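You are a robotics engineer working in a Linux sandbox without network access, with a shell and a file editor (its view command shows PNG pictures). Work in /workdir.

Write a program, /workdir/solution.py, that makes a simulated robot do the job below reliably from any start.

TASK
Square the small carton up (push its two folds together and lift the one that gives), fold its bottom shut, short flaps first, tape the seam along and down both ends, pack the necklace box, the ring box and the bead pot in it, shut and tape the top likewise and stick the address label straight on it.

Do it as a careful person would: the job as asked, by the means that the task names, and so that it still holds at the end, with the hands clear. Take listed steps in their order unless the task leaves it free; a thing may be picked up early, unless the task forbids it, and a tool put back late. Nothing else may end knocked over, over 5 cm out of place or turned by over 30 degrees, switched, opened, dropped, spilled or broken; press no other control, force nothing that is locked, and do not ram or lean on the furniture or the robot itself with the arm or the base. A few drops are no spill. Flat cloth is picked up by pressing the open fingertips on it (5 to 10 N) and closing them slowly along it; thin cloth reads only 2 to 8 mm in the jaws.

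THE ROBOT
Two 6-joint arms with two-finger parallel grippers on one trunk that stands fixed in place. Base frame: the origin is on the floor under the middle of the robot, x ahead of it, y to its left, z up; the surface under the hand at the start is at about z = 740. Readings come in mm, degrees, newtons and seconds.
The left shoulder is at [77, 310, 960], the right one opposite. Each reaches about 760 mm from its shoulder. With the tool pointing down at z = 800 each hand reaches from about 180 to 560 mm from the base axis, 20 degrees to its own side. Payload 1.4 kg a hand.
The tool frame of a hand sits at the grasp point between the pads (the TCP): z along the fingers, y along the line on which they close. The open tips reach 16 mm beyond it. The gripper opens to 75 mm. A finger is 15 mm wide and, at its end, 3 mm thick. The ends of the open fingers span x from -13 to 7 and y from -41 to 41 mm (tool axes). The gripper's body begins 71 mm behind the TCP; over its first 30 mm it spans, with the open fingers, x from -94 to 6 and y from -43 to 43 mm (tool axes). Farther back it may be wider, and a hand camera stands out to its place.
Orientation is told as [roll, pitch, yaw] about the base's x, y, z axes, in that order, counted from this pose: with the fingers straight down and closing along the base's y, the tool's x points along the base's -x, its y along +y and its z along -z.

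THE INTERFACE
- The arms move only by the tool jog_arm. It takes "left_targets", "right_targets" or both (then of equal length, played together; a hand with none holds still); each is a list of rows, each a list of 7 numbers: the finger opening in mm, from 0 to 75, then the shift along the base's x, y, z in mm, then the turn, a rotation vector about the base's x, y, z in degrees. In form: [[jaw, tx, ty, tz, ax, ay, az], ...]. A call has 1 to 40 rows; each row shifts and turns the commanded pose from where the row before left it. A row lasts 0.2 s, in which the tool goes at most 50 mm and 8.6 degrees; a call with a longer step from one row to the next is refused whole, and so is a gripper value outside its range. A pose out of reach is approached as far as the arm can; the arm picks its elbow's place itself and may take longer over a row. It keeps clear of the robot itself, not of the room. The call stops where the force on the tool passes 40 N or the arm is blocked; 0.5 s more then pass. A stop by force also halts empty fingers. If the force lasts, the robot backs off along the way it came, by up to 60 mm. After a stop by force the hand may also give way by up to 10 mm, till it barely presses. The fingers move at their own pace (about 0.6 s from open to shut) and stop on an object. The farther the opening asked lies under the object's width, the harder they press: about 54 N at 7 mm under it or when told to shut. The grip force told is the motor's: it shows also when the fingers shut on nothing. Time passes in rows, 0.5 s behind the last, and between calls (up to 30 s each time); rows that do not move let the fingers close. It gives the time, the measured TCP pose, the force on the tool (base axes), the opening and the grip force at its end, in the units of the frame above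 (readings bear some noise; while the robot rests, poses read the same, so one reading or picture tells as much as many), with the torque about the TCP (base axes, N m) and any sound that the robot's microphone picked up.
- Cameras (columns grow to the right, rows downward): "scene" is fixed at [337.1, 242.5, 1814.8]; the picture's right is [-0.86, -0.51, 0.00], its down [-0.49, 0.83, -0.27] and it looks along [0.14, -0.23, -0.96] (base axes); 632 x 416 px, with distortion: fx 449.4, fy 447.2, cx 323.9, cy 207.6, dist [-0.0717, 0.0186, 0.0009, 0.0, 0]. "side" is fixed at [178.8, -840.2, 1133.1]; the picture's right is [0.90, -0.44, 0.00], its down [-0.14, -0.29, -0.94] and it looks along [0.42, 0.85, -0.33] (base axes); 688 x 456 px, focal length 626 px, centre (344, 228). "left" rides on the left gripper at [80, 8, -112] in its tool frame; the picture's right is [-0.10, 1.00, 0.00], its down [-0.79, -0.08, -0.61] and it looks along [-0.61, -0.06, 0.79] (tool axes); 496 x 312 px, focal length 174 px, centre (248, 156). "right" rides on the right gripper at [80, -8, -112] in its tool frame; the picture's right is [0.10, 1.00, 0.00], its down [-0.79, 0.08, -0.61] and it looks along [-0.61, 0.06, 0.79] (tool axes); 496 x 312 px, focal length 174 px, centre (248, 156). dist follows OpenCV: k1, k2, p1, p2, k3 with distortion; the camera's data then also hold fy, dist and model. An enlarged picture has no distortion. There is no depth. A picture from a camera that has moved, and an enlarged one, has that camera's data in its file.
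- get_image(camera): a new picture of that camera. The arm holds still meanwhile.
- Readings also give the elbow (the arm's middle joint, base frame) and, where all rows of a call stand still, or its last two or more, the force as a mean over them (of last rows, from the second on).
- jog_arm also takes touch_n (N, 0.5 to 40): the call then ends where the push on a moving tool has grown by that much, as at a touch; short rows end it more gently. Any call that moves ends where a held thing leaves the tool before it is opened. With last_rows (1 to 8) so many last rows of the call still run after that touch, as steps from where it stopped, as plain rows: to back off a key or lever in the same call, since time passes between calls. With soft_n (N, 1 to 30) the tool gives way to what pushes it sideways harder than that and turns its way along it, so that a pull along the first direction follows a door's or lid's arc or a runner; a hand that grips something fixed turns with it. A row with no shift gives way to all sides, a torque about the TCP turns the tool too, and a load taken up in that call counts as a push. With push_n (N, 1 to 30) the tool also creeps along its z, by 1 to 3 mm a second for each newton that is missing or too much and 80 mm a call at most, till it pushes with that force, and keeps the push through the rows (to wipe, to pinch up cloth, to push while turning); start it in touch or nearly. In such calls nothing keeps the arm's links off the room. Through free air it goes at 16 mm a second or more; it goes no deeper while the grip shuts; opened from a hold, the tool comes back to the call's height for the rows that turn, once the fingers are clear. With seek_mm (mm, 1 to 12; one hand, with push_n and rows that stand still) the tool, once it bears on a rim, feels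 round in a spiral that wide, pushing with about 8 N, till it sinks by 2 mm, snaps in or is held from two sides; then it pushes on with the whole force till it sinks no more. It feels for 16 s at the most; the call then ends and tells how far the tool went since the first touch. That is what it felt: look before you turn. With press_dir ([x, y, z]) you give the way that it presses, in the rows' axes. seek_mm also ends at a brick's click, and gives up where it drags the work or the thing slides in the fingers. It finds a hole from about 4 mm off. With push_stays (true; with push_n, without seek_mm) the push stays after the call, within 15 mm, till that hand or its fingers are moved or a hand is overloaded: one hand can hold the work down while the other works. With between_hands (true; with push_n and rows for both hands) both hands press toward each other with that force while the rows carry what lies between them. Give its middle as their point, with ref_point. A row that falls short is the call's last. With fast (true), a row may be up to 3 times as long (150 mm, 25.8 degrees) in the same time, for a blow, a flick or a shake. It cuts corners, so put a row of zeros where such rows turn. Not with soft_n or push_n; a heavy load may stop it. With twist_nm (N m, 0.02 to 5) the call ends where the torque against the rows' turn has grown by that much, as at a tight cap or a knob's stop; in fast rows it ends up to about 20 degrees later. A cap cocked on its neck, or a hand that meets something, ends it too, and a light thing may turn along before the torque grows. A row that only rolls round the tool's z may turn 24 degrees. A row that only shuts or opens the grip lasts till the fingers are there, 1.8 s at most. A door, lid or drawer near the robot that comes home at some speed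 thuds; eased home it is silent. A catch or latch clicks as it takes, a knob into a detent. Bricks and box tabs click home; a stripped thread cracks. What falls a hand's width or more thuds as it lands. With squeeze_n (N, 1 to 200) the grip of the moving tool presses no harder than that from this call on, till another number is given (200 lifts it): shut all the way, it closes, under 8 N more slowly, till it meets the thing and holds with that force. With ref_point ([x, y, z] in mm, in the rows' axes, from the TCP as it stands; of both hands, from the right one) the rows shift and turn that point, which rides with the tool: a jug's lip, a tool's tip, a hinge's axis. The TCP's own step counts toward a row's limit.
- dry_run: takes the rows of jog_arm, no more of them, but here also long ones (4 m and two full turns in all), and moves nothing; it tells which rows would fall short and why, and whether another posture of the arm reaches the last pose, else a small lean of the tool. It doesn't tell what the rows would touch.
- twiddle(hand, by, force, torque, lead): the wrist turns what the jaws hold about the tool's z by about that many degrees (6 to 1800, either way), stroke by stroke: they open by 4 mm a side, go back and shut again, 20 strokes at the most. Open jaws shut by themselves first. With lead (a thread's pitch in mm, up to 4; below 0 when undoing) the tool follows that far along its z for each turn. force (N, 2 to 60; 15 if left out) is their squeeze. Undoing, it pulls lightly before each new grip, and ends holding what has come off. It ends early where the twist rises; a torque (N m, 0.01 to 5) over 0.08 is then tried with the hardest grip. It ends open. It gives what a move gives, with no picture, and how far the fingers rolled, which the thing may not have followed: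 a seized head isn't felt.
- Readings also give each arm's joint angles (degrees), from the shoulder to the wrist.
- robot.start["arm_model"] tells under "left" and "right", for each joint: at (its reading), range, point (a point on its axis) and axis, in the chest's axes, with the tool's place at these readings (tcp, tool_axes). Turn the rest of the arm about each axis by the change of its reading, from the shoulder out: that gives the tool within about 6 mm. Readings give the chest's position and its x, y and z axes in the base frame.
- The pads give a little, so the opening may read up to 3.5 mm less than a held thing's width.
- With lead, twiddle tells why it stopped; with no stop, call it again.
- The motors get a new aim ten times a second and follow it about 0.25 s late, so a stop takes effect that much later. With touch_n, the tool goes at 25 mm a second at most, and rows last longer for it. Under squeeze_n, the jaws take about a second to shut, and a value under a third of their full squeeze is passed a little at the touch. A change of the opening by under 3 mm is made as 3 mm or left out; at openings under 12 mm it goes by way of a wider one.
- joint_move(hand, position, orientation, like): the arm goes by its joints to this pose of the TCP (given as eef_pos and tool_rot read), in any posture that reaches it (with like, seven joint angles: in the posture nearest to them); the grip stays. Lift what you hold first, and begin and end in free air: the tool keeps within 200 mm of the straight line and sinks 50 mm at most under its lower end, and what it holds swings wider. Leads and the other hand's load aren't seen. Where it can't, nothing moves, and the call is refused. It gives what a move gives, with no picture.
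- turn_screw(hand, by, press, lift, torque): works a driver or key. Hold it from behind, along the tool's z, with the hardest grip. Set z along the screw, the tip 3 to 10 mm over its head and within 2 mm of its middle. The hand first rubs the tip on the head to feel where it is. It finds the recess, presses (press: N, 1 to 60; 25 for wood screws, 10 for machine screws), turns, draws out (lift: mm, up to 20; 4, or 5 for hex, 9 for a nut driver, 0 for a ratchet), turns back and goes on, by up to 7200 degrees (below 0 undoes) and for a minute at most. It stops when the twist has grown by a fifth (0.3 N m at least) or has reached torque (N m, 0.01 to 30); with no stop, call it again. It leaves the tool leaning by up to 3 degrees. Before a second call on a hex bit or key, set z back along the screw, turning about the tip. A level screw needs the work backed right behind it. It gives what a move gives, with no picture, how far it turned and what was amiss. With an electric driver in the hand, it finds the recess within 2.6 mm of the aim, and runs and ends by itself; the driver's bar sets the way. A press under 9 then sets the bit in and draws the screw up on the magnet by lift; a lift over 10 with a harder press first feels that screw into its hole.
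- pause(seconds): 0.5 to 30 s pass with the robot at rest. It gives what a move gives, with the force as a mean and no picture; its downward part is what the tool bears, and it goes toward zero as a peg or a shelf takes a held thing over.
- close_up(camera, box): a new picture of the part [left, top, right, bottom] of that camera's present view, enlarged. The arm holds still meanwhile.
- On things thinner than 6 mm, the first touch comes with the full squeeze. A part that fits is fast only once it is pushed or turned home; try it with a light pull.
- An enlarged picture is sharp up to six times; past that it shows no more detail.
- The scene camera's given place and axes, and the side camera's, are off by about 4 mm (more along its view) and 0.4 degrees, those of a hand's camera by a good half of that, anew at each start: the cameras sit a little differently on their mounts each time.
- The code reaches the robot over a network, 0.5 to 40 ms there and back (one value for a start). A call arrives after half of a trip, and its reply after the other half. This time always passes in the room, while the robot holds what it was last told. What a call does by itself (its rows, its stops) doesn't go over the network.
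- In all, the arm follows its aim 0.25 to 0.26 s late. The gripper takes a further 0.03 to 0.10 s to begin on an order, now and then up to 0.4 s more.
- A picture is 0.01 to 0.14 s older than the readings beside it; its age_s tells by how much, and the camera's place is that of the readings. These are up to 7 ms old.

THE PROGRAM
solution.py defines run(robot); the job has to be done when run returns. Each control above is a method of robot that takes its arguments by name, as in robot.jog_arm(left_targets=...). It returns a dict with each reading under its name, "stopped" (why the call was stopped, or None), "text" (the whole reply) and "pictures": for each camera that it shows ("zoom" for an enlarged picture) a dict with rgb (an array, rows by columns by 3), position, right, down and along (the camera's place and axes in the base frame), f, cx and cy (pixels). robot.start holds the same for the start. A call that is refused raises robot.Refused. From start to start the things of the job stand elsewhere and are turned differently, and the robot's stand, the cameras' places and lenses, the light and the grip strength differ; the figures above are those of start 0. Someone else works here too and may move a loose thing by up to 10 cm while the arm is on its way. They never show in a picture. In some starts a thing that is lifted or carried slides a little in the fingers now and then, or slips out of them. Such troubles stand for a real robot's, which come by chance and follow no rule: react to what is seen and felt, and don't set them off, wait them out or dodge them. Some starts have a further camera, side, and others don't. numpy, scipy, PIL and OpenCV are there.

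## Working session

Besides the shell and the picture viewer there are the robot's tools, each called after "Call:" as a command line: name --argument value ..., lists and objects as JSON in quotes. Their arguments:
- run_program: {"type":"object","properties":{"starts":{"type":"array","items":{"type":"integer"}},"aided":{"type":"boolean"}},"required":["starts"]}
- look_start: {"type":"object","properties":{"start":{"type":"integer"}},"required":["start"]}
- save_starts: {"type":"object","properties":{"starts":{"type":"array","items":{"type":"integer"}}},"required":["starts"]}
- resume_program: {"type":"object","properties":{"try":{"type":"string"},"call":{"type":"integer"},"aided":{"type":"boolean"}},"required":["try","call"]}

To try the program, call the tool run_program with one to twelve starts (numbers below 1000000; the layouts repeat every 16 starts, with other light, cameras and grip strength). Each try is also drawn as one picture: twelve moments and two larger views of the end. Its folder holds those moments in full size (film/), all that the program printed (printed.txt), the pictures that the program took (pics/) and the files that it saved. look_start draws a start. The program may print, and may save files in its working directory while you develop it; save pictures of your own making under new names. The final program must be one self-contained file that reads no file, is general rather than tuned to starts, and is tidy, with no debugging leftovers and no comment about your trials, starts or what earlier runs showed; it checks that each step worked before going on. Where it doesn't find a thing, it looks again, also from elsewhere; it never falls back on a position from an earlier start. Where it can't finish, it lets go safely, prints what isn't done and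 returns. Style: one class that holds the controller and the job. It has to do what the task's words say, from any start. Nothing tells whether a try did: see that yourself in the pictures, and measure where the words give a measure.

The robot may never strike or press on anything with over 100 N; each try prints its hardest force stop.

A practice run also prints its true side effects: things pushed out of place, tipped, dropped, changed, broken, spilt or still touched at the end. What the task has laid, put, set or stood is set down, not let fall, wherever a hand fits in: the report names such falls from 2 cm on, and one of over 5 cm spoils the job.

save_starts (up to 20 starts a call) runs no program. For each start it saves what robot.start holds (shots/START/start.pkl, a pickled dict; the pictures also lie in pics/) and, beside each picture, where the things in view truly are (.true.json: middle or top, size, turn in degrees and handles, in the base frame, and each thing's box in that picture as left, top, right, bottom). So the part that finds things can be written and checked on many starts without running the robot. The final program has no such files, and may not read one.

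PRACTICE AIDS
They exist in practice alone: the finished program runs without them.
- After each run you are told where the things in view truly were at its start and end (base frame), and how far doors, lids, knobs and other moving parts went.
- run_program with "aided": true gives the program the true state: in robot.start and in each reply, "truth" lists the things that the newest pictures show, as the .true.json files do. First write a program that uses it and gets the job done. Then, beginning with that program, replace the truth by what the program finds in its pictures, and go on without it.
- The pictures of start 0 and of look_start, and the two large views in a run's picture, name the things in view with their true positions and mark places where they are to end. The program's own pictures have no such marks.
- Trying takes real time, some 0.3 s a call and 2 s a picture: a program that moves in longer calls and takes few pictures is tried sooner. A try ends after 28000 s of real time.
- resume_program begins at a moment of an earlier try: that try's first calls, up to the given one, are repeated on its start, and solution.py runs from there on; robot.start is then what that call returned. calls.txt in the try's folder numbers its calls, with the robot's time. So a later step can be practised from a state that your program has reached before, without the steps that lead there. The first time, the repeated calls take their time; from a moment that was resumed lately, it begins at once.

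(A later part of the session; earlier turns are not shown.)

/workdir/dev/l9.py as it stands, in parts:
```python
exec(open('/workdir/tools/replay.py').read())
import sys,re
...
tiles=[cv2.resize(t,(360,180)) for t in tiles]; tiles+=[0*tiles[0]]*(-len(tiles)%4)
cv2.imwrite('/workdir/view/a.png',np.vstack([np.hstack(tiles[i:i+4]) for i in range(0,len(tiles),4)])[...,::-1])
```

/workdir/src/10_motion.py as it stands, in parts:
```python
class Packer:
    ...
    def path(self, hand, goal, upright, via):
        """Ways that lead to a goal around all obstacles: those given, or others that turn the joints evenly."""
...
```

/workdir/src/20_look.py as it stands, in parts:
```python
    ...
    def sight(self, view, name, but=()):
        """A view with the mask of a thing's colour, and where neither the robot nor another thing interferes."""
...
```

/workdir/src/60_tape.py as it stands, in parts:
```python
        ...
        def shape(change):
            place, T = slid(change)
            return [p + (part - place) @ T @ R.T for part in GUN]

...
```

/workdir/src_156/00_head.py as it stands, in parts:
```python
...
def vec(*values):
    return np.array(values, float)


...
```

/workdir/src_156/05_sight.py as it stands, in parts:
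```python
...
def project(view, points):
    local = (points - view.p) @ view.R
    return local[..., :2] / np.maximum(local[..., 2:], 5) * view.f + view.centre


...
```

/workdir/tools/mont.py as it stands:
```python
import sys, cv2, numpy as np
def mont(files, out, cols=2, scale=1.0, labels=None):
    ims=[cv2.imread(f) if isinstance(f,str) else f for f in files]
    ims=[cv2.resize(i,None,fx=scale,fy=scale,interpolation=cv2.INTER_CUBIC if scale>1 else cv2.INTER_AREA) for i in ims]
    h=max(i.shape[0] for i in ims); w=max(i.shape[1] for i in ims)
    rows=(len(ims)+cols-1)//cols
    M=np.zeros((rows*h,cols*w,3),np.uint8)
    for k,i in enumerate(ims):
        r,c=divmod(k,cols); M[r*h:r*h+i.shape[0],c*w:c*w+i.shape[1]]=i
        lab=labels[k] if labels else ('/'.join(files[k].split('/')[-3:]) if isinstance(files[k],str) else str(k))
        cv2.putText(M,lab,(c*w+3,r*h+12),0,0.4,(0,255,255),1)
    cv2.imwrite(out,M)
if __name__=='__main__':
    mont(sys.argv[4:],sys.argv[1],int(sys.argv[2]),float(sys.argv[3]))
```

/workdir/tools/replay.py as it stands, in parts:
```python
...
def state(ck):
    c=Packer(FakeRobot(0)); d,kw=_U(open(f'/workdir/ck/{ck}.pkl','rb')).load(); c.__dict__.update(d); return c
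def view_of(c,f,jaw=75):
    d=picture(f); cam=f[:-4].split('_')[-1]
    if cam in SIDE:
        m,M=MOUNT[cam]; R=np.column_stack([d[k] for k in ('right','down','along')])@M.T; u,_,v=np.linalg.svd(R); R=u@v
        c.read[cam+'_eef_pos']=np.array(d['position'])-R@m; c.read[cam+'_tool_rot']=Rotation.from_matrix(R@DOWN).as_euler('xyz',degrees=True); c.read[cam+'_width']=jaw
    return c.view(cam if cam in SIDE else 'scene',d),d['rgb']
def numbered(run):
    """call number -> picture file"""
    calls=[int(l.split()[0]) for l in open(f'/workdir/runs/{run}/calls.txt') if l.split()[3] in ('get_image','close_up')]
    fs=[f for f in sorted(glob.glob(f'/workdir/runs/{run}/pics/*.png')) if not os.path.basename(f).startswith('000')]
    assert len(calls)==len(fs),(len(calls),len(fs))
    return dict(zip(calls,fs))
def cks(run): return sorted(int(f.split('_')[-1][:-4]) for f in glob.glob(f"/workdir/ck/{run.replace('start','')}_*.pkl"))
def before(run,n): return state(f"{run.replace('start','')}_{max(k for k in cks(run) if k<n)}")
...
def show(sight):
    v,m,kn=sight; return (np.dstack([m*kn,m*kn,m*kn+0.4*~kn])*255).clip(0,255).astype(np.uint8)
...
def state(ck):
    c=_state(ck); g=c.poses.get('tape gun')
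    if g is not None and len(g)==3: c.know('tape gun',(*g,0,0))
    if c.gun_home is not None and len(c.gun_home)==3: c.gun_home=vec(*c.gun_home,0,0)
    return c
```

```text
truly, parts that move: small carton front bottom flap turns from 90 (shut) to 0 (open) degrees: 0 at the start, -1.4 to 90.3 on the way, 90.2 at the end; small carton left bottom flap turns from 90 (shut) to 0 (open) degrees: 0 at the start, 0 to 135.2 on the way, 89.9 at the end; small carton back bottom flap turns from 90 (shut) to 0 (open) degrees: 0 at the start, -20.5 to 90.3 on the way, 90.2 at the end; small carton left wall turns from 90 (shut) to 0 (open) degrees: 2 at the start, 2 to 135 on the way, 89.7 at the end; small carton back wall turns from 90 (shut) to 0 (open) degrees: 178 at the start, 45 to 178 on the way, 90.3 at the end; small carton left top flap turns from 90 (shut) to 0 (open) degrees: 0 at the start, -1.6 to 0 on the way, -1.5 at the end; small carton front top flap turns from 90 (shut) to 0 (open) degrees: 0 at the start, -20.4 to 2.4 on the way, -6.3 at the end; small carton back top flap turns from 90 (shut) to 0 (open) degrees: 0 at the start, 0 to 1.7 on the way, 1.1 at the end
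trouble: the bead pot can't be gripped
trouble: the bead pot can't be gripped
trouble: the bead pot can't be gripped
trouble: the bead pot can't be gripped
trouble: the bead pot can't be gripped
trouble: the bead pot can't be gripped
trouble: the bead pot can't be gripped
trouble: the bead pot can't be gripped
trouble: the bead pot can't be gripped
Not done: pack the bead pot, and all that follows it.

start 107: the program ran to its end; ended at 1496 s after 777 calls; force stops 0; side effects: none; picture: runs/158_start107/film.png
truly, at the start (base frame, mm): necklace box middle [412.0, 84.0, 753.0], turned 177.0 degrees; small carton inside top [379.0, -292.0, 813.0], turned -63.0 degrees; ring box middle [364.0, -50.0, 758.0], turned 149.0 degrees; bead pot middle [404.0, 210.0, 767.0], turned 14.0 degrees; address label middle [556.0, 36.0, 815.0], turned -127.0 degrees; small carton left bottom flap middle [332.0, -282.0, 748.0], turned to 0.0 degrees (shut 90.0, open 0.0); small carton front bottom flap middle [342.0, -310.0, 742.0], turned to 0.0 degrees (shut 90.0, open 0.0); small carton left wall middle [405.0, -245.0, 748.0], turned to 2.0 degrees (shut 90.0, open 0.0); small carton left top flap middle [479.0, -207.0, 748.0], turned to 0.0 degrees (shut 90.0, open 0.0); small carton front top flap middle [496.0, -233.0, 742.0], turned to 0.0 degrees (shut 90.0, open 0.0); small carton back bottom flap middle [405.0, -435.0, 751.0], turned to 0.0 degrees (shut 90.0, open 0.0); small carton back wall middle [482.0, -396.0, 751.0], turned to 178.0 degrees (shut 90.0, open 0.0); small carton right bottom flap middle [422.0, -460.0, 744.0], turned to -0.0 degrees (shut 90.0, open 0.0); small carton back top flap middle [559.0, -357.0, 751.0], turned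 to 0.0 degrees (shut 90.0, open 0.0); label feeder middle [587.0, 13.0, 777.0], turned -127.0 degrees; red tape gun middle [499.0, -563.0, 769.0], turned 5.0 degrees
truly, at the end (base frame, mm): small carton middle [531.0, -151.0, 792.0], turned -55.0 degrees; necklace box middle [502.0, -170.0, 760.0], turned 127.0 degrees; small carton inside top [473.0, -192.0, 748.0], turned -55.0 degrees; ring box middle [477.0, -236.0, 765.0], turned 126.0 degrees; bead pot middle [446.0, -195.0, 773.0], turned 10.0 degrees; address label middle [556.0, 36.0, 815.0], turned -127.0 degrees; small carton back top flap middle [415.0, -234.0, 879.0], turned to 0.7 degrees (shut 90.0, open 0.0); red tape gun middle [513.0, -576.0, 769.0], turned 26.0 degrees; small carton back wall middle [414.0, -234.0, 792.0], turned to 90.2 degrees (shut 90.0, open 0.0); small carton right top flap middle [532.0, -275.0, 875.0], turned to 0.0 degrees (shut 90.0, open 0.0)
truly, parts that move: small carton left bottom flap turns from 90 (shut) to 0 (open) degrees: 0 at the start, 0 to 135.2 on the way, 89.9 at the end; small carton front bottom flap turns from 90 (shut) to 0 (open) degrees: 0 at the start, -0.9 to 90.3 on the way, 90.2 at the end; small carton left wall turns from 90 (shut) to 0 (open) degrees: 2 at the start, 2 to 135 on the way, 89.8 at the end; small carton left top flap turns from 90 (shut) to 0 (open) degrees: 0 at the start, -1.7 to 0.2 on the way, -1.5 at the end; small carton front top flap turns from 90 (shut) to 0 (open) degrees: 0 at the start, -23 to 1.9 on the way, -6.8 at the end; small carton back bottom flap turns from 90 (shut) to 0 (open) degrees: 0 at the start, -28.4 to 90.3 on the way, 90.2 at the end; small carton back wall turns from 90 (shut) to 0 (open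) degrees: 178 at the start, 45 to 178 on the way, 90.2 at the end; small carton right bottom flap turns from 90 (shut) to 0 (open) degrees: -0 at the start, -0 to 126.2 on the way, 89.9 at the end
trouble: the bead pot isn't seen in the carton
trouble: the bead pot isn't found
trouble: the bead pot isn't found
trouble: the bead pot isn't found
trouble: the bead pot isn't found
trouble: the bead pot isn't found
trouble: there is no way to move the bead pot
trouble: there is no way to move the bead pot
trouble: there is no way to move the bead pot
trouble: there is no way to move the bead pot
trouble: there is no way to move the bead pot
trouble: there is no way to move the bead pot
trouble: there is no way to move the bead pot
trouble: there is no way to move the bead pot
Not done: pack the bead pot, and all that follows it.

start 108: the program ran to its end; ended at 1338 s after 662 calls; force stops 0; side effects: none; picture: runs/158_start108/film.png
truly, at the start (base frame, mm): small carton middle [436.0, -63.0, 742.0], turned -106.0 degrees; necklace box middle [336.0, 152.0, 753.0], turned 171.0 degrees; small carton inside top [393.0, -50.0, 813.0], turned -106.0 degrees; ring box middle [367.0, 334.0, 758.0], turned 117.0 degrees; bead pot middle [475.0, 218.0, 767.0], turned -163.0 degrees; address label middle [570.0, 131.0, 815.0], turned -81.0 degrees; small carton back bottom flap middle [313.0, -173.0, 751.0], turned to 0.0 degrees (shut 90.0, open 0.0); small carton front bottom flap middle [353.0, -38.0, 742.0], turned to 0.0 degrees (shut 90.0, open 0.0); small carton left bottom flap middle [365.0, -11.0, 748.0], turned to 0.0 degrees (shut 90.0, open 0.0); small carton right bottom flap middle [309.0, -203.0, 744.0], turned to -0.0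 degrees (shut 90.0, open 0.0); small carton back wall middle [396.0, -197.0, 751.0], turned to 178.0 degrees (shut 90.0, open 0.0); small carton left wall middle [444.0, -34.0, 748.0], turned to 2.0 degrees (shut 90.0, open 0.0); small carton back top flap middle [479.0, -221.0, 751.0], turned to 0.0 degrees (shut 90.0, open 0.0); small carton front top flap middle [519.0, -87.0, 742.0], turned to 0.0 degrees (shut 90.0, open 0.0); small carton left top flap middle [523.0, -57.0, 748.0], turned to 0.0 degrees (shut 90.0, open 0.0); label feeder middle [607.0, 137.0, 777.0], turned -81.0 degrees
truly, at the end (base frame, mm): small carton middle [477.0, -55.0, 792.0], turned -41.0 degrees; necklace box middle [450.0, -80.0, 760.0], turned -38.0 degrees; small carton inside top [430.0, -109.0, 748.0], turned -41.0 degrees; ring box middle [444.0, -152.0, 765.0], turned 50.0 degrees; bead pot middle [403.0, -121.0, 773.0], turned -146.0 degrees; address label middle [451.0, -83.0, 845.0], turned -132.0 degrees; red tape gun middle [433.0, -463.0, 769.0], turned 4.0 degrees
truly, parts that move: small carton back bottom flap turns from 90 (shut) to 0 (open) degrees: 0 at the start, -27.7 to 90.3 on the way, 90 at the end; small carton front bottom flap turns from 90 (shut) to 0 (open) degrees: 0 at the start, -0.5 to 90.3 on the way, 90 at the end; small carton left bottom flap turns from 90 (shut) to 0 (open) degrees: 0 at the start, 0 to 134.9 on the way, 89.7 at the end; small carton right bottom flap turns from 90 (shut) to 0 (open) degrees: -0 at the start, -0 to 124.7 on the way, 89.7 at the end; small carton back wall turns from 90 (shut) to 0 (open) degrees: 178 at the start, 45 to 178 on the way, 90.3 at the end; small carton left wall turns from 90 (shut) to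 0 (open) degrees: 2 at the start, 2 to 135 on the way, 89.7 at the end; small carton back top flap turns from 90 (shut) to 0 (open) degrees: 0 at the start, 0 to 90.3 on the way, 90.2 at the end; small carton front top flap turns from 90 (shut) to 0 (open) degrees: 0 at the start, -22.9 to 90.3 on the way, 90.3 at the end
trouble: an arm was stopped (stopped in row 5 (left hand): the arm was blocked (hand on something outside); the commanded pose is now the measured one)
The carton is packed, taped and labelled.

start 109: the program ran to its end; ended at 1356 s after 707 calls; force stops 0; side effects: none; picture: runs/158_start109/film.png
truly, at the start (base frame, mm): small carton middle [435.0, -177.0, 742.0], turned -27.0 degrees; necklace box middle [490.0, 86.0, 753.0], turned 107.0 degrees; small carton inside top [415.0, -216.0, 813.0], turned -27.0 degrees; ring box middle [362.0, 19.0, 758.0], turned -77.0 degrees; bead pot middle [619.0, -24.0, 767.0], turned -32.0 degrees; address label middle [622.0, 99.0, 815.0], turned -78.0 degrees; small carton left bottom flap middle [371.0, -236.0, 748.0], turned to 0.0 degrees (shut 90.0, open 0.0); small carton left wall middle [408.0, -163.0, 748.0], turned to 2.0 degrees (shut 90.0, open 0.0); small carton front bottom flap middle [396.0, -254.0, 742.0], turned to 0.0 degrees (shut 90.0, open 0.0); small carton left top flap middle [446.0, -90.0, 748.0], turned to 0.0 degrees (shut 90.0, open 0.0); small carton front top flap middle [475.0, -100.0, 742.0], turned to 0.0 degrees (shut 90.0, open 0.0); small carton back bottom flap middle [520.0, -318.0, 751.0], turned to 0.0 degrees (shut 90.0, open 0.0); small carton back wall middle [559.0, -241.0, 751.0], turned to 178.0 degrees (shut 90.0,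 open 0.0); small carton right bottom flap middle [548.0, -328.0, 744.0], turned to -0.0 degrees (shut 90.0, open 0.0); small carton back top flap middle [599.0, -164.0, 751.0], turned to 0.0 degrees (shut 90.0, open 0.0)
truly, at the end (base frame, mm): small carton middle [484.0, -51.0, 792.0], turned -37.0 degrees; necklace box middle [455.0, -80.0, 760.0], turned 146.0 degrees; small carton inside top [441.0, -108.0, 748.0], turned -37.0 degrees; ring box middle [462.0, -152.0, 765.0], turned -127.0 degrees; bead pot middle [413.0, -123.0, 773.0], turned -174.0 degrees; address label middle [461.0, -80.0, 845.0], turned -128.0 degrees; red tape gun middle [498.0, -568.0, 769.0], turned 5.0 degrees
truly, parts that move: small carton left bottom flap turns from 90 (shut) to 0 (open) degrees: 0 at the start, 0 to 136 on the way, 89.7 at the end; small carton left wall turns from 90 (shut) to 0 (open) degrees: 2 at the start, 2 to 135 on the way, 89.4 at the end; small carton front bottom flap turns from 90 (shut) to 0 (open) degrees: 0 at the start, -1 to 90.3 on the way, 90 at the end; small carton left top flap turns from 90 (shut) to 0 (open) degrees: 0 at the start, -1.5 to 132.9 on the way, 90 at the end; small carton front top flap turns from 90 (shut) to 0 (open) degrees: 0 at the start, -22.8 to 90.3 on the way, 90.3 at the end; small carton back bottom flap turns from 90 (shut) to 0 (open) degrees: 0 at the start, -21.6 to 90.3 on the way, 90 at the end; small carton back wall turns from 90 (shut) to 0 (open) degrees: 178 at the start, 45 to 178 on the way, 90.6 at the end; small carton right bottom flap turns from 90 (shut) to 0 (open) degrees: -0 at the start, -0 to 134.7 on the way, 89.7 at the end
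The carton is packed, taped and labelled.

start 110: the program ran to its end; ended at 1340 s after 689 calls; force stops 0; side effects: none; picture: runs/158_start110/film.png
truly, at the start (base frame, mm): small carton middle [424.0, -192.0, 742.0], turned -79.0 degrees; necklace box middle [420.0, 10.0, 753.0], turned -94.0 degrees; small carton inside top [380.0, -200.0, 813.0], turned -79.0 degrees; ring box middle [277.0, -38.0, 758.0], turned -146.0 degrees; bead pot middle [398.0, 134.0, 767.0], turned 72.0 degrees; address label middle [538.0, 30.0, 815.0], turned -90.0 degrees; small carton left bottom flap middle [337.0, -178.0, 748.0], turned to 0.0 degrees (shut 90.0, open 0.0); small carton front bottom flap middle [339.0, -208.0, 742.0], turned to 0.0 degrees (shut 90.0, open 0.0); small carton left wall middle [418.0, -162.0, 748.0], turned to 2.0 degrees (shut 90.0, open 0.0); small carton back bottom flap middle [365.0, -345.0, 751.0], turned to 0.0 degrees (shut 90.0, open 0.0); small carton back wall middle [450.0, -329.0, 751.0], turned to 178.0 degrees (shut 90.0, open 0.0); small carton left top flap middle [499.0, -147.0, 748.0], turned to 0.0 degrees (shut 90.0, open 0.0); small carton front top flap middle [509.0, -176.0, 742.0], turned to 0.0 degrees (shut 90.0, open 0.0); small carton right bottom flap middle [375.0, -374.0, 744.0], turned to -0.0 degrees (shut 90.0, open 0.0); small carton right wall middle [456.0, -359.0, 744.0], turned to 2.0 degrees (shut 90.0, open 0.0); small carton back top flap middle [535.0, -313.0, 751.0], turned to 0.0 degrees (shut 90.0, open 0.0)
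truly, at the end (base frame, mm): small carton middle [489.0, -49.0, 792.0], turned -37.0 degrees; necklace box middle [462.0, -75.0, 760.0], turned -34.0 degrees; small carton inside top [446.0, -107.0, 748.0], turned -37.0 degrees; ring box middle [467.0, -149.0, 765.0], turned 55.0 degrees; bead pot middle [418.0, -121.0, 773.0], turned -110.0 degrees; address label middle [468.0, -80.0, 845.0], turned -126.0 degrees; red tape gun middle [448.0, -620.0, 769.0], turned 5.0 degrees
truly, parts that move: small carton left bottom flap turns from 90 (shut) to 0 (open) degrees: 0 at the start, 0 to 139 on the way, 89.7 at the end; small carton front bottom flap turns from 90 (shut) to 0 (open) degrees: 0 at the start, -1.1 to 90.3 on the way, 90 at the end; small carton left wall turns from 90 (shut) to 0 (open) degrees: 2 at the start, 2 to 135 on the way, 89.8 at the end; small carton back bottom flap turns from 90 (shut) to 0 (open) degrees: 0 at the start, -19.6 to 90.1 on the way, 90 at the end; small carton back wall turns from 90 (shut) to 0 (open) degrees: 178 at the start, 45 to 178 on the way, 90.2 at the end; small carton left top flap turns from 90 (shut) to 0 (open) degrees: 0 at the start, 0 to 133.5 on the way, 90 at the end; small carton front top flap turns from 90 (shut) to 0 (open) degrees: 0 at the start, -19.1 to 90.3 on the way, 90.3 at the end; small carton right bottom flap turns from 90 (shut) to 0 (open) degrees: -0 at the start, -0 to 139.6 on the way, 89.7 at the end
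trouble: an arm was stopped (stopped in row 8 (right hand): the held thing left the tool; the commanded pose is now the measured one)
The carton is packed, taped and labelled.

start 111: the program ran to its end; ended at 1299 s after 674 calls; force stops 0; side effects: none; picture: runs/158_start111/film.png
truly, at the start (base frame, mm): small carton middle [413.0, -93.0, 742.0], turned -92.0 degrees; necklace box middle [471.0, 102.0, 753.0], turned -90.0 degrees; small carton inside top [369.0, -91.0, 813.0], turned -92.0 degrees; ring box middle [585.0, 39.0, 758.0], turned 108.0 degrees; bead pot middle [316.0, 65.0, 767.0], turned 53.0 degrees; address label middle [586.0, 186.0, 815.0], turned -79.0 degrees; small carton back bottom flap middle [322.0, -229.0, 751.0], turned to 0.0 degrees (shut 90.0, open 0.0); small carton back wall middle [409.0, -232.0, 751.0], turned to 178.0 degrees (shut 90.0, open 0.0); small carton right bottom flap middle [325.0, -260.0, 744.0], turned to -0.0 degrees (shut 90.0, open 0.0); small carton front bottom flap middle [327.0, -90.0, 742.0], turned to 0.0 degrees (shut 90.0, open 0.0); small carton right wall middle [408.0, -263.0, 744.0], turned to 2.0 degrees (shut 90.0, open 0.0); small carton left bottom flap middle [332.0, -60.0, 748.0], turned to 0.0 degrees (shut 90.0, open 0.0); small carton left wall middle [414.0, -62.0, 748.0], turned to 2.0 degrees (shut 90.0, open 0.0); small carton back top flap middle [495.0, -235.0, 751.0], turned to 0.0 degrees (shut 90.0, open 0.0); small carton right top flap middle [490.0, -265.0, 744.0], turned to -0.0 degrees (shut 90.0, open 0.0); small carton front top flap middle [500.0, -96.0, 742.0], turned to 0.0 degrees (shut 90.0, open 0.0)
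truly, at the end (base frame, mm): small carton middle [491.0, -57.0, 792.0], turned -38.0 degrees; necklace box middle [464.0, -82.0, 760.0], turned 143.0 degrees; small carton inside top [447.0, -113.0, 748.0], turned -38.0 degrees; ring box middle [467.0, -156.0, 765.0], turned 51.0 degrees; bead pot middle [424.0, -127.0, 773.0], turned -147.0 degrees; address label middle [466.0, -82.0, 845.0], turned -128.0 degrees; red tape gun middle [488.0, -470.0, 769.0], turned 8.0 degrees
truly, parts that move: small carton back bottom flap turns from 90 (shut) to 0 (open) degrees: 0 at the start, -20 to 90.3 on the way, 90 at the end; small carton back wall turns from 90 (shut) to 0 (open) degrees: 178 at the start, 45 to 178 on the way, 90.2 at the end; small carton right bottom flap turns from 90 (shut) to 0 (open) degrees: -0 at the start, -0 to 124.8 on the way, 89.7 at the end; small carton front bottom flap turns from 90 (shut) to 0 (open) degrees: 0 at the start, 0 to 90.3 on the way, 90 at the end; small carton right wall turns from 90 (shut) to 0 (open) degrees: 2 at the start, 2 to 135 on the way, 89.8 at the end; small carton left bottom flap turns from 90 (shut) to 0 (open) degrees: 0 at the start, 0 to 138.4 on the way, 89.7 at the end; small carton left wall turns from 90 (shut) to 0 (open) degrees: 2 at the start, 2 to 135 on the way, 89.8 at the end; small carton back top flap turns from 90 (shut) to 0 (open) degrees: 0 at the start, 0 to 90.3 on the way, 90.2 at the end
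The carton is packed, taped and labelled.

start 112: the program ran to its end; ended at 779 s after 379 calls; force stops 0; side effects: none; picture: runs/158_start112/film.png
truly, at the start (base frame, mm): necklace box middle [378.0, 56.0, 753.0], turned 81.0 degrees; small carton inside top [508.0, -159.0, 813.0], turned -96.0 degrees; ring box middle [292.0, 49.0, 758.0], turned 53.0 degrees; bead pot middle [315.0, 266.0, 767.0], turned 86.0 degrees; address label middle [554.0, 98.0, 815.0], turned -69.0 degrees; small carton left bottom flap middle [473.0, -125.0, 748.0], turned to 0.0 degrees (shut 90.0, open 0.0); small carton front bottom flap middle [466.0, -155.0, 742.0], turned to 0.0 degrees (shut 90.0, open 0.0); small carton back bottom flap middle [451.0, -294.0, 751.0], turned to 0.0 degrees (shut 90.0, open 0.0); small carton right bottom flap middle [452.0, -324.0, 744.0], turned to -0.0 degrees (shut 90.0, open 0.0); label feeder middle [589.0, 111.0, 777.0], turned -69.0 degrees; small carton left wall middle [555.0, -134.0, 748.0], turned to 2.0 degrees (shut 90.0, open 0.0); small carton back wall middle [537.0, -303.0, 751.0], turned to 178.0 degrees (shut 90.0, open 0.0); small carton right wall middle [533.0, -333.0, 744.0], turned to 2.0 degrees (shut 90.0, open 0.0); small carton left top flap middle [637.0, -143.0, 748.0], turned to 0.0 degrees (shut 90.0, open 0.0); small carton front top flap middle [638.0, -174.0, 742.0], turned to 0.0 degrees (shut 90.0, open 0.0); small carton back top flap middle [623.0, -313.0, 751.0], turned to 0.0 degrees (shut 90.0, open 0.0)
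truly, at the end (base frame, mm): small carton middle [358.0, -130.0, 861.0], turned -34.0 degrees; necklace box middle [407.0, 177.0, 753.0], turned 82.0 degrees; small carton inside top [398.0, -71.0, 906.0], turned -34.0 degrees; ring box middle [310.0, 158.0, 758.0], turned 54.0 degrees; bead pot middle [315.0, 266.0, 767.0], turned 86.0 degrees; address label middle [554.0, 98.0, 815.0], turned -69.0 degrees; red tape gun middle [423.0, -622.0, 767.0], turned 174.0 degrees; small carton front bottom flap middle [371.0, -111.0, 939.0], turned to 40.4 degrees (shut 90.0, open 0.0)
truly, parts that move: small carton left bottom flap turns from 90 (shut) to 0 (open) degrees: 0 at the start, 0 to 137 on the way, 86.7 at the end; small carton front bottom flap turns from 90 (shut) to 0 (open) degrees: 0 at the start, -1.2 to 82.4 on the way, 40.4 at the end; small carton back bottom flap turns from 90 (shut) to 0 (open) degrees: 0 at the start, -22.2 to 83.1 on the way, 33.4 at the end; small carton right bottom flap turns from 90 (shut) to 0 (open) degrees: -0 at the start, -0 to 130.5 on the way, 86 at the end; small carton left wall turns from 90 (shut) to 0 (open) degrees: 2 at the start, 2 to 135 on the way, 89.1 at the end; small carton back wall turns from 90 (shut) to 0 (open) degrees: 178 at the start, 45 to 178 on the way, 90.9 at the end; small carton right wall turns from 90 (shut) to 0 (open) degrees: 2 at the start, 2 to 135 on the way, 89.1 at the end; small carton left top flap turns from 90 (shut) to 0 (open) degrees: 0 at the start, 0 to 0 on the way, 0 at the end
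trouble: an arm was stopped (stopped in row 3 (right hand): the held thing left the tool; the commanded pose is now the measured one)
trouble: an arm was stopped (stopped in row 11 (right hand): the held thing left the tool; the commanded pose is now the measured one)
trouble: the right arm can't reach its goal
trouble: the right arm can't reach its goal
trouble: the right arm can't reach its goal
trouble: the right arm can't reach its goal
trouble: the right arm can't reach its goal
trouble: the right arm can't reach its goal
trouble: the right arm can't reach its goal
trouble: the right arm can't reach its goal
Not done: turn the fallen tape gun back, and all that follows it.

start 113: the program ran to its end; ended at 1496 s after 774 calls; force stops 0; side effects: none; picture: runs/158_start113/film.png
truly, at the start (base frame, mm): small carton middle [483.0, -184.0, 742.0], turned -76.0 degrees; necklace box middle [617.0, 108.0, 753.0], turned 135.0 degrees; small carton inside top [440.0, -195.0, 813.0], turned -76.0 degrees; ring box middle [410.0, -26.0, 758.0], turned -113.0 degrees; bead pot middle [414.0, 57.0, 767.0], turned -9.0 degrees; address label middle [680.0, -91.0, 815.0], turned -58.0 degrees; small carton front bottom flap middle [399.0, -205.0, 742.0], turned to 0.0 degrees (shut 90.0, open 0.0); small carton left bottom flap middle [396.0, -175.0, 748.0], turned to 0.0 degrees (shut 90.0, open 0.0); small carton back bottom flap middle [434.0, -341.0, 751.0], turned to 0.0 degrees (shut 90.0, open 0.0); small carton right bottom flap middle [445.0, -369.0, 744.0], turned to -0.0 degrees (shut 90.0, open 0.0); small carton left wall middle [476.0, -155.0, 748.0], turned to 2.0 degrees (shut 90.0, open 0.0); small carton back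 wall middle [517.0, -319.0, 751.0], turned to 178.0 degrees (shut 90.0, open 0.0); small carton right wall middle [525.0, -349.0, 744.0], turned to 2.0 degrees (shut 90.0, open 0.0); small carton left top flap middle [556.0, -134.0, 748.0], turned to 0.0 degrees (shut 90.0, open 0.0); small carton front top flap middle [567.0, -163.0, 742.0], turned to 0.0 degrees (shut 90.0, open 0.0); small carton back top flap middle [601.0, -298.0, 751.0], turned to 0.0 degrees (shut 90.0, open 0.0)
truly, at the end (base frame, mm): small carton middle [497.0, -149.0, 792.0], turned -54.0 degrees; necklace box middle [463.0, -165.0, 760.0], turned -52.0 degrees; small carton inside top [439.0, -192.0, 748.0], turned -54.0 degrees; ring box middle [447.0, -237.0, 765.0], turned -142.0 degrees; bead pot middle [410.0, -196.0, 773.0], turned -4.0 degrees; address label middle [467.0, -172.0, 845.0], turned -144.0 degrees; small carton back wall middle [381.0, -235.0, 792.0], turned to 90.3 degrees (shut 90.0, open 0.0); small carton back top flap middle [410.0, -214.0, 843.0], turned to 90.2 degrees (shut 90.0, open 0.0); small carton right top flap middle [478.0, -245.0, 839.0], turned to 90.0 degrees (shut 90.0, open 0.0); small carton right wall middle [499.0, -274.0, 792.0], turned to 89.7 degrees (shut 90.0, open 0.0); red tape gun middle [564.0, -627.0, 769.0], turned 4.0 degrees
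truly, parts that move: small carton front bottom flap turns from 90 (shut) to 0 (open) degrees: 0 at the start, 0 to 90.3 on the way, 90 at the end; small carton left bottom flap turns from 90 (shut) to 0 (open) degrees: 0 at the start, 0 to 135.9 on the way, 89.7 at the end; small carton back bottom flap turns from 90 (shut) to 0 (open) degrees: 0 at the start, -18.5 to 90.3 on the way, 90 at the end; small carton right bottom flap turns from 90 (shut) to 0 (open) degrees: -0 at the start, -0 to 128.1 on the way, 89.7 at the end; small carton left wall turns from 90 (shut) to 0 (open) degrees: 2 at the start, 2 to 135 on the way, 89.7 at the end; small carton back wall turns from 90 (shut) to 0 (open) degrees: 178 at the start, 45 to 178 on the way, 90.3 at the end; small carton right wall turns from 90 (shut) to 0 (open) degrees: 2 at the start, 2 to 135 on the way, 89.7 at the end; small carton left top flap turns from 90 (shut) to 0 (open) degrees: 0 at the start, -1.6 to 132.4 on the way, 90 at the end
trouble: the tape gun has been moved
trouble: the tape gun has been moved
trouble: the tape gun has been moved
The carton is packed, taped and labelled.

start 114: the program ran to its end; ended at 1252 s after 637 calls; force stops 0; side effects: none; picture: runs/158_start114/film.png
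truly, at the start (base frame, mm): necklace box middle [497.0, 101.0, 753.0], turned 110.0 degrees; small carton inside top [394.0, -122.0, 813.0], turned -90.0 degrees; ring box middle [560.0, 265.0, 758.0], turned 19.0 degrees; bead pot middle [370.0, 194.0, 767.0], turned -110.0 degrees; address label middle [660.0, 131.0, 815.0], turned -120.0 degrees; small carton left bottom flap middle [356.0, -91.0, 748.0], turned to 0.0 degrees (shut 90.0, open 0.0); small carton front bottom flap middle [352.0, -122.0, 742.0], turned to 0.0 degrees (shut 90.0, open 0.0); small carton back bottom flap middle [351.0, -261.0, 751.0], turned to 0.0 degrees (shut 90.0, open 0.0); small carton left wall middle [439.0, -92.0, 748.0], turned to 2.0 degrees (shut 90.0, open 0.0); small carton right bottom flap middle [355.0, -292.0, 744.0], turned to -0.0 degrees (shut 90.0, open 0.0); small carton back wall middle [437.0, -262.0, 751.0], turned to 178.0 degrees (shut 90.0, open 0.0); small carton right wall middle [437.0, -293.0, 744.0], turned to 2.0 degrees (shut 90.0, open 0.0); small carton left top flap middle [521.0, -93.0, 748.0], turned to 0.0 degrees (shut 90.0, open 0.0); small carton front top flap middle [525.0, -123.0, 742.0], turned to 0.0 degrees (shut 90.0, open 0.0); small carton back top flap middle [524.0, -263.0, 751.0], turned to 0.0 degrees (shut 90.0, open 0.0); small carton right top flap middle [519.0, -293.0, 744.0], turned to -0.0 degrees (shut 90.0, open 0.0)
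truly, at the end (base frame, mm): small carton middle [488.0, -50.0, 792.0], turned -37.0 degrees; necklace box middle [458.0, -72.0, 760.0], turned -36.0 degrees; small carton inside top [445.0, -107.0, 748.0], turned -37.0 degrees; ring box middle [461.0, -150.0, 765.0], turned -37.0 degrees; bead pot middle [418.0, -116.0, 773.0], turned -94.0 degrees; address label middle [468.0, -78.0, 845.0], turned -126.0 degrees; red tape gun middle [556.0, -521.0, 769.0], turned 6.0 degrees
truly, parts that move: small carton left bottom flap turns from 90 (shut) to 0 (open) degrees: 0 at the start, 0 to 135.1 on the way, 89.7 at the end; small carton front bottom flap turns from 90 (shut) to 0 (open) degrees: 0 at the start, 0 to 90.3 on the way, 90 at the end; small carton back bottom flap turns from 90 (shut) to 0 (open) degrees: 0 at the start, -20.8 to 90.3 on the way, 90 at the end; small carton left wall turns from 90 (shut) to 0 (open) degrees: 2 at the start, 2 to 135 on the way, 89.1 at the end; small carton right bottom flap turns from 90 (shut) to 0 (open) degrees: -0 at the start, -0 to 126.1 on the way, 89.7 at the end; small carton back wall turns from 90 (shut) to 0 (open) degrees: 178 at the start, 45 to 178 on the way, 90.9 at the end; small carton right wall turns from 90 (shut) to 0 (open) degrees: 2 at the start, 2 to 135 on the way, 89.1 at the end; small carton left top flap turns from 90 (shut) to 0 (open) degrees: 0 at the start, -3.7 to 132.3 on the way, 90 at the end
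The carton is packed, taped and labelled.
```

```bash
cd /workdir; cp -r src src_158; f(){ grep -v 't#' runs/158_start$1/log.txt | grep -vE '^confirm [0-9]{1,2}$|heard: rip$|^bend' | sed 's/ wall None.*//' | cut -c1-210; }; f 106 | grep -n '' | sed -n '/pack the bead/,$p' | head -24; echo; f 107 | sed -n '/pack the bead/,$p' | head -40
```

```text
69:STEP #445 908s pack the bead pot
70:seen bead pot [308.7 156.1  -6.4   0. ] 0.39
71:   IK#448 right [348.7 140.4 916.8] [  63.1   64.1   24.8   91.2   99.  -110. ] -3.2
72:   IK#449 right [400.1  88.2 931.7] [  55.3   59.5   30.1   89.4   98.3 -102.9] -1.4
73:   IK#449 right [441.4  29.6 945.6] [ 47.5  54.9  35.4  87.5  97.6 -95.8] 0.5
74:seen bead pot [360.7 137.4  66.1  90. ] 0.54
75:seen bead pot [302.3 157.  -20.    0. ] 1.0
76:seen bead pot [305.  156.6 -24.2   0. ] 1.0
77:   IK#469 right [337.2 145.4 916.8] [  64.6   64.5   23.9   91.9   99.1 -108.1] -3.9
78:   IK#470 right [390.2  94.3 931.7] [  56.7   59.9   29.3   90.    98.4 -101.1] -2.0
79:   IK#470 right [433.1  36.5 945.6] [ 48.8  55.3  34.6  88.1  97.7 -94.2] -0.1
80:seen bead pot [304.4 157.3 -30.3   0. ] 1.0
81:   IK#476 right [337.  145.2 916.8] [  64.6   66.    20.8   93.6   99.2 -107.1] -5.6
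82:   IK#477 right [390.2  94.6 932. ] [  56.7   61.3   26.4   91.6   98.5 -100.2] -3.6
83:   IK#477 right [433.5  37.2 946.1] [ 48.8  56.6  32.   89.6  97.8 -93.3] -1.6
84:   IK#477 right [466. -25. 959.] [ 40.9  51.9  37.5  87.6  97.  -86.4] 0.4
85:seen bead pot [358.3 141.1  74.9  90. ] 0.46
86:   IK#483 right [341.  142.1 916.8] [ 49.1  64.8  23.3  92.4  80.  106.6] -4.4
87:   IK#484 right [387.8  94.2 933. ] [41.7 59.8 29.1 90.3 80.6 98.7] -2.3
88:   IK#484 right [426.2  40.  947.9] [34.4 54.9 34.9 88.2 81.2 90.9] -0.2
89:TROUBLE #487 the bead pot can't be gripped ['pack:1572', 'pick:1068']
90:   m#493 0.05 [ 477 -190  -54    0    2    0    0    0   -3   90] 
91:moved bead pot [350.5 139.5 -28.3   0. ] 0.06
92:STEP #494 1016s pack the bead pot

STEP #406 806s pack the bead pot
seen bead pot [406.1 214.4 -10.8   0. ] 0.17
seen bead pot [405.9 214.4  -7.7   0. ] 0.17
seen bead pot [406.1 215.1 -14.7   0. ] 0.22
seen bead pot [376.   36.3  -5.3   0. ] 0.24
seen bead pot [374.1  35.8 -14.    0. ] 0.32
down -21 [1.6 0.6 0.4]
inside bead pot [ 41.4 -28.2 -45. ] 0.0 1.0
TROUBLE #444 the bead pot isn't seen in the carton ['pack:1600']
   m#450 0.03 [ 480 -194  -54    0   -1    0    0    0   -3   90] 
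STEP #451 892s find the bead pot
inside bead pot [ 19.3 -28.5 -43.6] 0.0 1.0
TROUBLE #491 the bead pot isn't found ['recover:1627', 'hunt:896']
   m#497 0.03 [ 480 -194  -54    0   -1    0    0    0   -3   90] 
STEP #498 981s find the bead pot
inside bead pot [ 37.2 -28.9 -45. ] 0.0 1.0
TROUBLE #538 the bead pot isn't found ['recover:1627', 'hunt:896']
   m#544 0.03 [ 480 -195  -54    0    0    0    0    0   -3   90] 
STEP #545 1071s find the bead pot
inside bead pot [ 41.1 -25.9 -45.1] 0.0 1.0
TROUBLE #585 the bead pot isn't found ['recover:1627', 'hunt:896']
   m#591 0.02 [ 480 -195  -54    0    0    0    0    0   -3   90] 
STEP #592 1162s find the bead pot
inside bead pot [ 37.7 -28.2 -45. ] 0.0 1.0
TROUBLE #632 the bead pot isn't found ['recover:1627', 'hunt:896']
   m#638 0.03 [ 480 -194  -54    0   -1    0    0    0   -3   90] 
STEP #639 1252s find the bead pot
inside bead pot [ 13.2 -25.3   9.4] 90.0 0.58
TROUBLE #679 the bead pot isn't found ['recover:1627', 'hunt:896']
   m#685 0.02 [ 480 -194  -54    0   -1    0    0    0   -3   90] 
STEP #686 1342s find the bead pot
inside bead pot [ 41.5 -27.9 -44.9] 0.0 1.0
   m#728 0.03 [ 480 -194  -55    0    0    0    0    0   -3   90] 
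STEP #729 1425s pack the bead pot
TROUBLE #729 there is no way to move the bead pot ['pack:1570', 'shift:1093', 'pick:1049', 'plan:1089']
   m#734 0.03 [ 480 -194  -54    0   -1    0    0    0   -3   90] 
STEP #735 1434s pack the bead pot
TROUBLE #735 there is no way to move the bead pot ['pack:1570', 'shift:1093', 'pick:1049', 'plan:1089']
   m#740 0.03 [ 480 -194  -55    0    0    0    0    0   -3   90] 
STEP #741 1443s pack the bead pot
```

```bash
cd /workdir; cat > /tmp/t2.py <<'EOF'
exec(open('/workdir/tools/replay.py').read())
T=[]
def tile(r,n,P,size,name='bead pot'):
    N=numbered(r); n=max(k for k in N if k<=n); c=before(r,n); v,rgb=view_of(c,N[n]); u=project(v,P).astype(int); u=np.clip(u,size,vec(*rgb.shape[1::-1]).astype(int)-size)
    cut=np.s_[u[1]-size:u[1]+size,u[0]-size:u[0]+size]; s=c.sight(v,name)
    T.append(cv2.resize(np.hstack([rgb[cut],show(s)[cut]]),(560,280),interpolation=cv2.INTER_NEAREST)); print(r,n,N[n][-14:],np.exp(c.tints[N[n][:-4].split('_')[-1].replace('zoom','scene')]).round(2))
    return c,v
c=before('158_start106',446); print(c.poses['bead pot'],c.scene_error)
for n in (444,447,451,457,493): tile('158_start106',n,vec(345,143,770),70)
for n in (444,): tile('158_start107',n,vec(460,-190,770),70)
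cv2.imwrite('/workdir/view/a.png',np.vstack([np.hstack(T[i:i+3]) for i in (0,3)])[...,::-1])
EOF
python3 /tmp/t2.py; grep -n "bead pot" runs/158_start106/log.txt | head -5 | cut -c1-200
```

```text
[351.5 140.   -7.2   0. ] [12.  -4.5  0. ]
158_start106 444 s/493_zoom.png [  1.    1.  180.3]
158_start106 447 /496_right.png [  1.    1.  258.7]
158_start106 450 s/499_zoom.png [  1.    1.  182.2]
158_start106 457 s/507_zoom.png [  1.    1.  181.1]
158_start106 493 s/544_zoom.png [  1.    1.  180.4]
158_start107 444 /495_right.png [  1.    1.  249.3]
171:STEP #445 908s pack the bead pot
172:seen bead pot [308.7 156.1  -6.4   0. ] 0.39
176:seen bead pot [360.7 137.4  66.1  90. ] 0.54
177:seen bead pot [302.3 157.  -20.    0. ] 1.0
178:seen bead pot [305.  156.6 -24.2   0. ] 1.0
```

View /workdir/view/a.png

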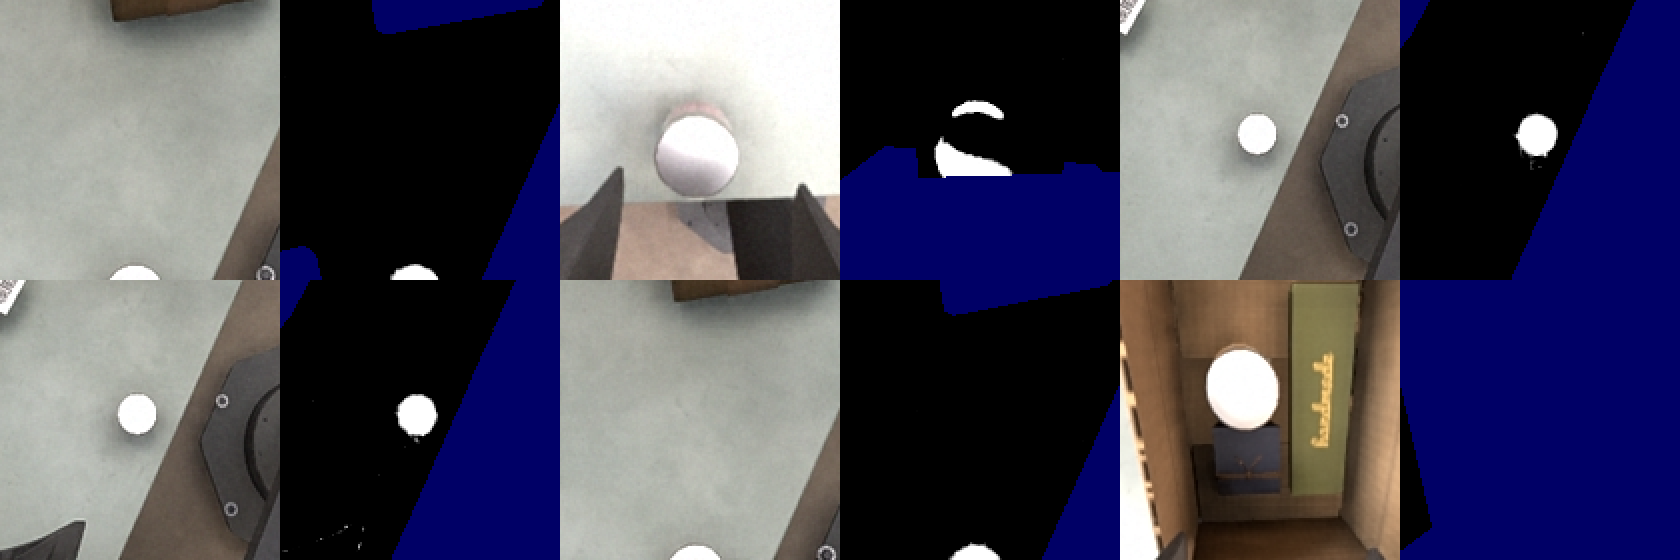

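```bash
cd /workdir; cat > /tmp/t3.py <<'EOF'
exec(open('/workdir/tools/replay.py').read())
L={'left':[],'right':[],'scene':[]}
for d in sorted(glob.glob('/workdir/runs/1[345][0378]_start*')):
    r=os.path.basename(d)
    try: c=state(f"{r.replace('start','')}_{max(cks(r))}")
    except Exception as e: continue
    if len(c.tints)<3 or min(cks(r))>0: continue
    for k in L: L[k].append((round(float(np.exp(c.tints[k][2]))-6),r,np.round(c.tints[k][:2],2)))
for k,v in L.items():
    v.sort(key=lambda x:x[0]); print(k,[x[0] for x in v]); print([x[1] for x in v[-7:]]); A=np.array([x[2] for x in v]); print(A.min(0)*100,A.max(0)*100)
EOF
python3 /tmp/t3.py
```

```text
left [119, 124, 124, 125, 126, 128, 130, 133, 134, 134, 135, 139, 143, 143, 146, 148, 148, 152, 154, 157, 157, 157, 158, 161, 163, 163, 165, 169, 170, 173, 173, 179, 180, 182, 188, 202]
['158_start103', '158_start107', '137_start82', '153_start92', '158_start113', '137_start80', '158_start106']
[-6.  4.] [ 7. 14.]
right [140, 145, 148, 148, 149, 150, 152, 153, 158, 159, 159, 159, 160, 160, 161, 162, 163, 164, 164, 165, 165, 166, 166, 170, 172, 173, 175, 177, 178, 180, 182, 195, 204, 207, 235, 245]
['137_start90', '158_start114', '137_start86', '137_start89', '137_start83', '158_start107', '158_start106']
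[-6.  3.] [ 5. 16.]
scene [125, 125, 125, 128, 130, 131, 132, 133, 135, 136, 137, 137, 138, 139, 139, 140, 140, 141, 143, 144, 144, 146, 147, 148, 150, 153, 160, 161, 161, 164, 169, 173, 173, 176, 181, 202]
['137_start83', '137_start85', '137_start89', '158_start107', '158_start106', '137_start82', '153_start95']
[-10.   3.] [ 7. 15.]
```

```bash
cd /workdir; f(){ grep -v 't#' runs/158_start$1/log.txt | grep -vE '^confirm [0-9]{1,2}$|heard: rip$|^bend' | sed 's/ wall None.*//' | cut -c1-230; }; f 112 | sed -n '/tape the bottom/,$p' | head -48; echo; f 113 | grep -B8 -A6 TROUBLE | head -70
```

```text
STEP #234 511s slide the carton to where it can tape the bottom
axle 1 6.76
   m#244 0.05 [ 442 -107  -36    0   -1   85   85   38   38    0] 
STEP #245 546s tape the bottom
seen tape gun [ 439.3 -561.    24.5    0.     0. ] 0.02
seen tape gun [ 438.5 -562.    24.6    0.     0. ] 0.02
   !#260 stopped in row 3 (right hand): the held thing left the tool; the commanded pose is now the measured one
TROUBLE #260 an arm was stopped (stopped in row 3 (right hand): the held thing left the tool; the commanded pose is now the measured one) ['tape:1867', 'tape_seam:1826', 'approach:729', 'travel:716', 'go:595', 'move:2155', 'move:5
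   m#269 0.05 [391 -70 -35   0  -1  85  85  38  38   0] 
STEP #270 595s find the tape gun
   m#272 0.05 [391 -70 -34   0  -1  85  85  38  38   0] 
STEP #273 595s turn the fallen tape gun back
tow [ 628.5 -373.  -186.2  180.    -5. ] [ 430.  -430.  -186.2  180.    -5. ]
   m#280 0.05 [391 -70 -34   0  -1  85  85  38  38   0] 
STEP #281 616s turn the fallen tape gun back
seen tape gun [ 430.6 -428.9 -187.5  180.    -5. ] 0.15
seen tape gun [ 431.1 -428.6 -187.3  180.    -5. ] 0.14
   !#292 stopped in row 11 (right hand): the held thing left the tool; the commanded pose is now the measured one
TROUBLE #292 an arm was stopped (stopped in row 11 (right hand): the held thing left the tool; the commanded pose is now the measured one) ['move_gun:1789', 'lay_gun:1713', 'carry_gun:1708', 'travel:716', 'go:595', 'move:2155', 'm
   m#299 0.05 [391 -70 -35   0  -1  85  85  38  38   0] 
STEP #300 646s find the tape gun
   m#330 0.05 [391 -70 -34   0  -1  85  85  38  38   0] 
STEP #331 716s turn the fallen tape gun back
TROUBLE #331 the right arm can't reach its goal ['move_gun:1787', 'topple_gun:1756', 'fingertips:1742', 'travel:716', 'path:677']
   m#336 0.05 [391 -70 -34   0  -2  85  85  38  38   0] 
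STEP #337 724s turn the fallen tape gun back
TROUBLE #337 the right arm can't reach its goal ['move_gun:1787', 'topple_gun:1756', 'fingertips:1742', 'travel:716', 'path:677']
   m#342 0.05 [391 -70 -34   0  -1  85  85  38  38   0] 
STEP #343 732s turn the fallen tape gun back
TROUBLE #343 the right arm can't reach its goal ['move_gun:1787', 'topple_gun:1756', 'fingertips:1742', 'travel:716', 'path:677']
   m#348 0.05 [391 -70 -34   0  -1  85  85  38  38   0] 
STEP #349 739s turn the fallen tape gun back
TROUBLE #349 the right arm can't reach its goal ['move_gun:1787', 'topple_gun:1756', 'fingertips:1742', 'travel:716', 'path:677']
   m#354 0.05 [391 -70 -34   0  -1  85  85  38  38   0] 
STEP #355 747s turn the fallen tape gun back
TROUBLE #355 the right arm can't reach its goal ['move_gun:1787', 'topple_gun:1756', 'fingertips:1742', 'travel:716', 'path:677']
   m#360 0.05 [391 -70 -34   0  -1  85  85  38  38   0] 
STEP #361 755s turn the fallen tape gun back
TROUBLE #361 the right arm can't reach its goal ['move_gun:1787', 'topple_gun:1756', 'fingertips:1742', 'travel:716', 'path:677']
   m#366 0.05 [391 -70 -34   0  -1  85  85  38  38   0] 
STEP #367 763s turn the fallen tape gun back
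TROUBLE #367 the right arm can't reach its goal ['move_gun:1787', 'topple_gun:1756', 'fingertips:1742', 'travel:716', 'path:677']
   m#372 0.05 [391 -70 -34   0   0  85  85  38  38   0] 
STEP #373 771s turn the fallen tape gun back
TROUBLE #373 the right arm can't reach its goal ['move_gun:1787', 'topple_gun:1756', 'fingertips:1742', 'travel:716', 'path:677']
   m#378 0.05 [391 -70 -34   0   0  85  85  38  38   0] 
STEP #379 779s turn the fallen tape gun back
END cpu 69.18

   m#172 0.06 [ 463 -162  -51    0   -4   85   85    0   38    0] 
STEP #173 369s fold the bottom's near flap
   m#186 0.06 [ 463 -162  -51    0   -3   85   85   38   38    0] 
STEP #187 396s slide the carton to where it can tape the bottom
axle 1 7.93
   m#197 0.05 [ 441 -110  -38    0   -2   85   85   38   38    0] 
STEP #198 430s tape the bottom
seen tape gun [ 532.9 -624.5   25.8    0.     0. ] 0.06
TROUBLE #201 the tape gun has been moved ['tape:1867', 'tape_seam:1823', 'lift_gun:1672', 'pick:1049', 'way:1669']
   m#208 0.06 [ 441 -109  -37    0   -4   85   85   38   38    0] 
moved tape gun [ 523.9 -622.2   25.5    0.     0. ] 0.11
STEP #209 456s tape the bottom
seen tape gun [ 531.7 -622.9   25.5    0.     0. ] 0.05
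seen tape gun [ 538.8 -631.9   26.4    0.     0. ] 0.09
TROUBLE #214 the tape gun has been moved ['tape:1867', 'tape_seam:1823', 'lift_gun:1672', 'pick:1049', 'way:1669']
   m#221 0.06 [ 440 -110  -37    0   -5   85   85   38   38    0] 
moved tape gun [ 524.1 -622.2   25.5    0.     0. ] 0.12
STEP #222 483s tape the bottom
seen tape gun [ 530.1 -621.4   25.5    0.     0. ] 0.04
seen tape gun [ 529.8 -621.8   25.5    0.     0. ] 0.02
   !#295 heard: snap
SLID [-1.   0.7  0.   0.   0.  -3.5] 0.03
   m#310 0.02 [ 439 -111  -38    0   -1   90   90   90   90    0] 
tape [15 14 14 13 13 13 11 12 11 11 12 11 11 10  9  9  9  9  8  8  8  8  8  7  7]
tape [22 22 21 20 21 21 23 21]
tape [14 15 15 14 14 14 15 15]
   m#318 0.02 [ 439 -111  -38    0   -2   90   90   90   90    0] 
STEP #319 633s lay the tape gun ready
seen tape gun [ 542.7 -634.    29.     0.     0. ] 0.11
TROUBLE #321 the tape gun has been moved ['move_gun:1789', 'lift_gun:1672', 'pick:1049', 'way:1669']
   m#327 0.01 [ 439 -111  -38    0   -1   90   90   90   90    0] 
moved tape gun [ 528.4 -624.3   27.9    0.     0. ] 0.11
STEP #328 649s lay the tape gun ready
tow [ 528.4 -624.3   27.9    0.     0. ] [ 510.  -430.    27.9    0.     0. ]
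   m#335 0.01 [ 439 -111  -38    0   -1   90   90   90   90    0] 
STEP #336 666s lay the tape gun ready
```

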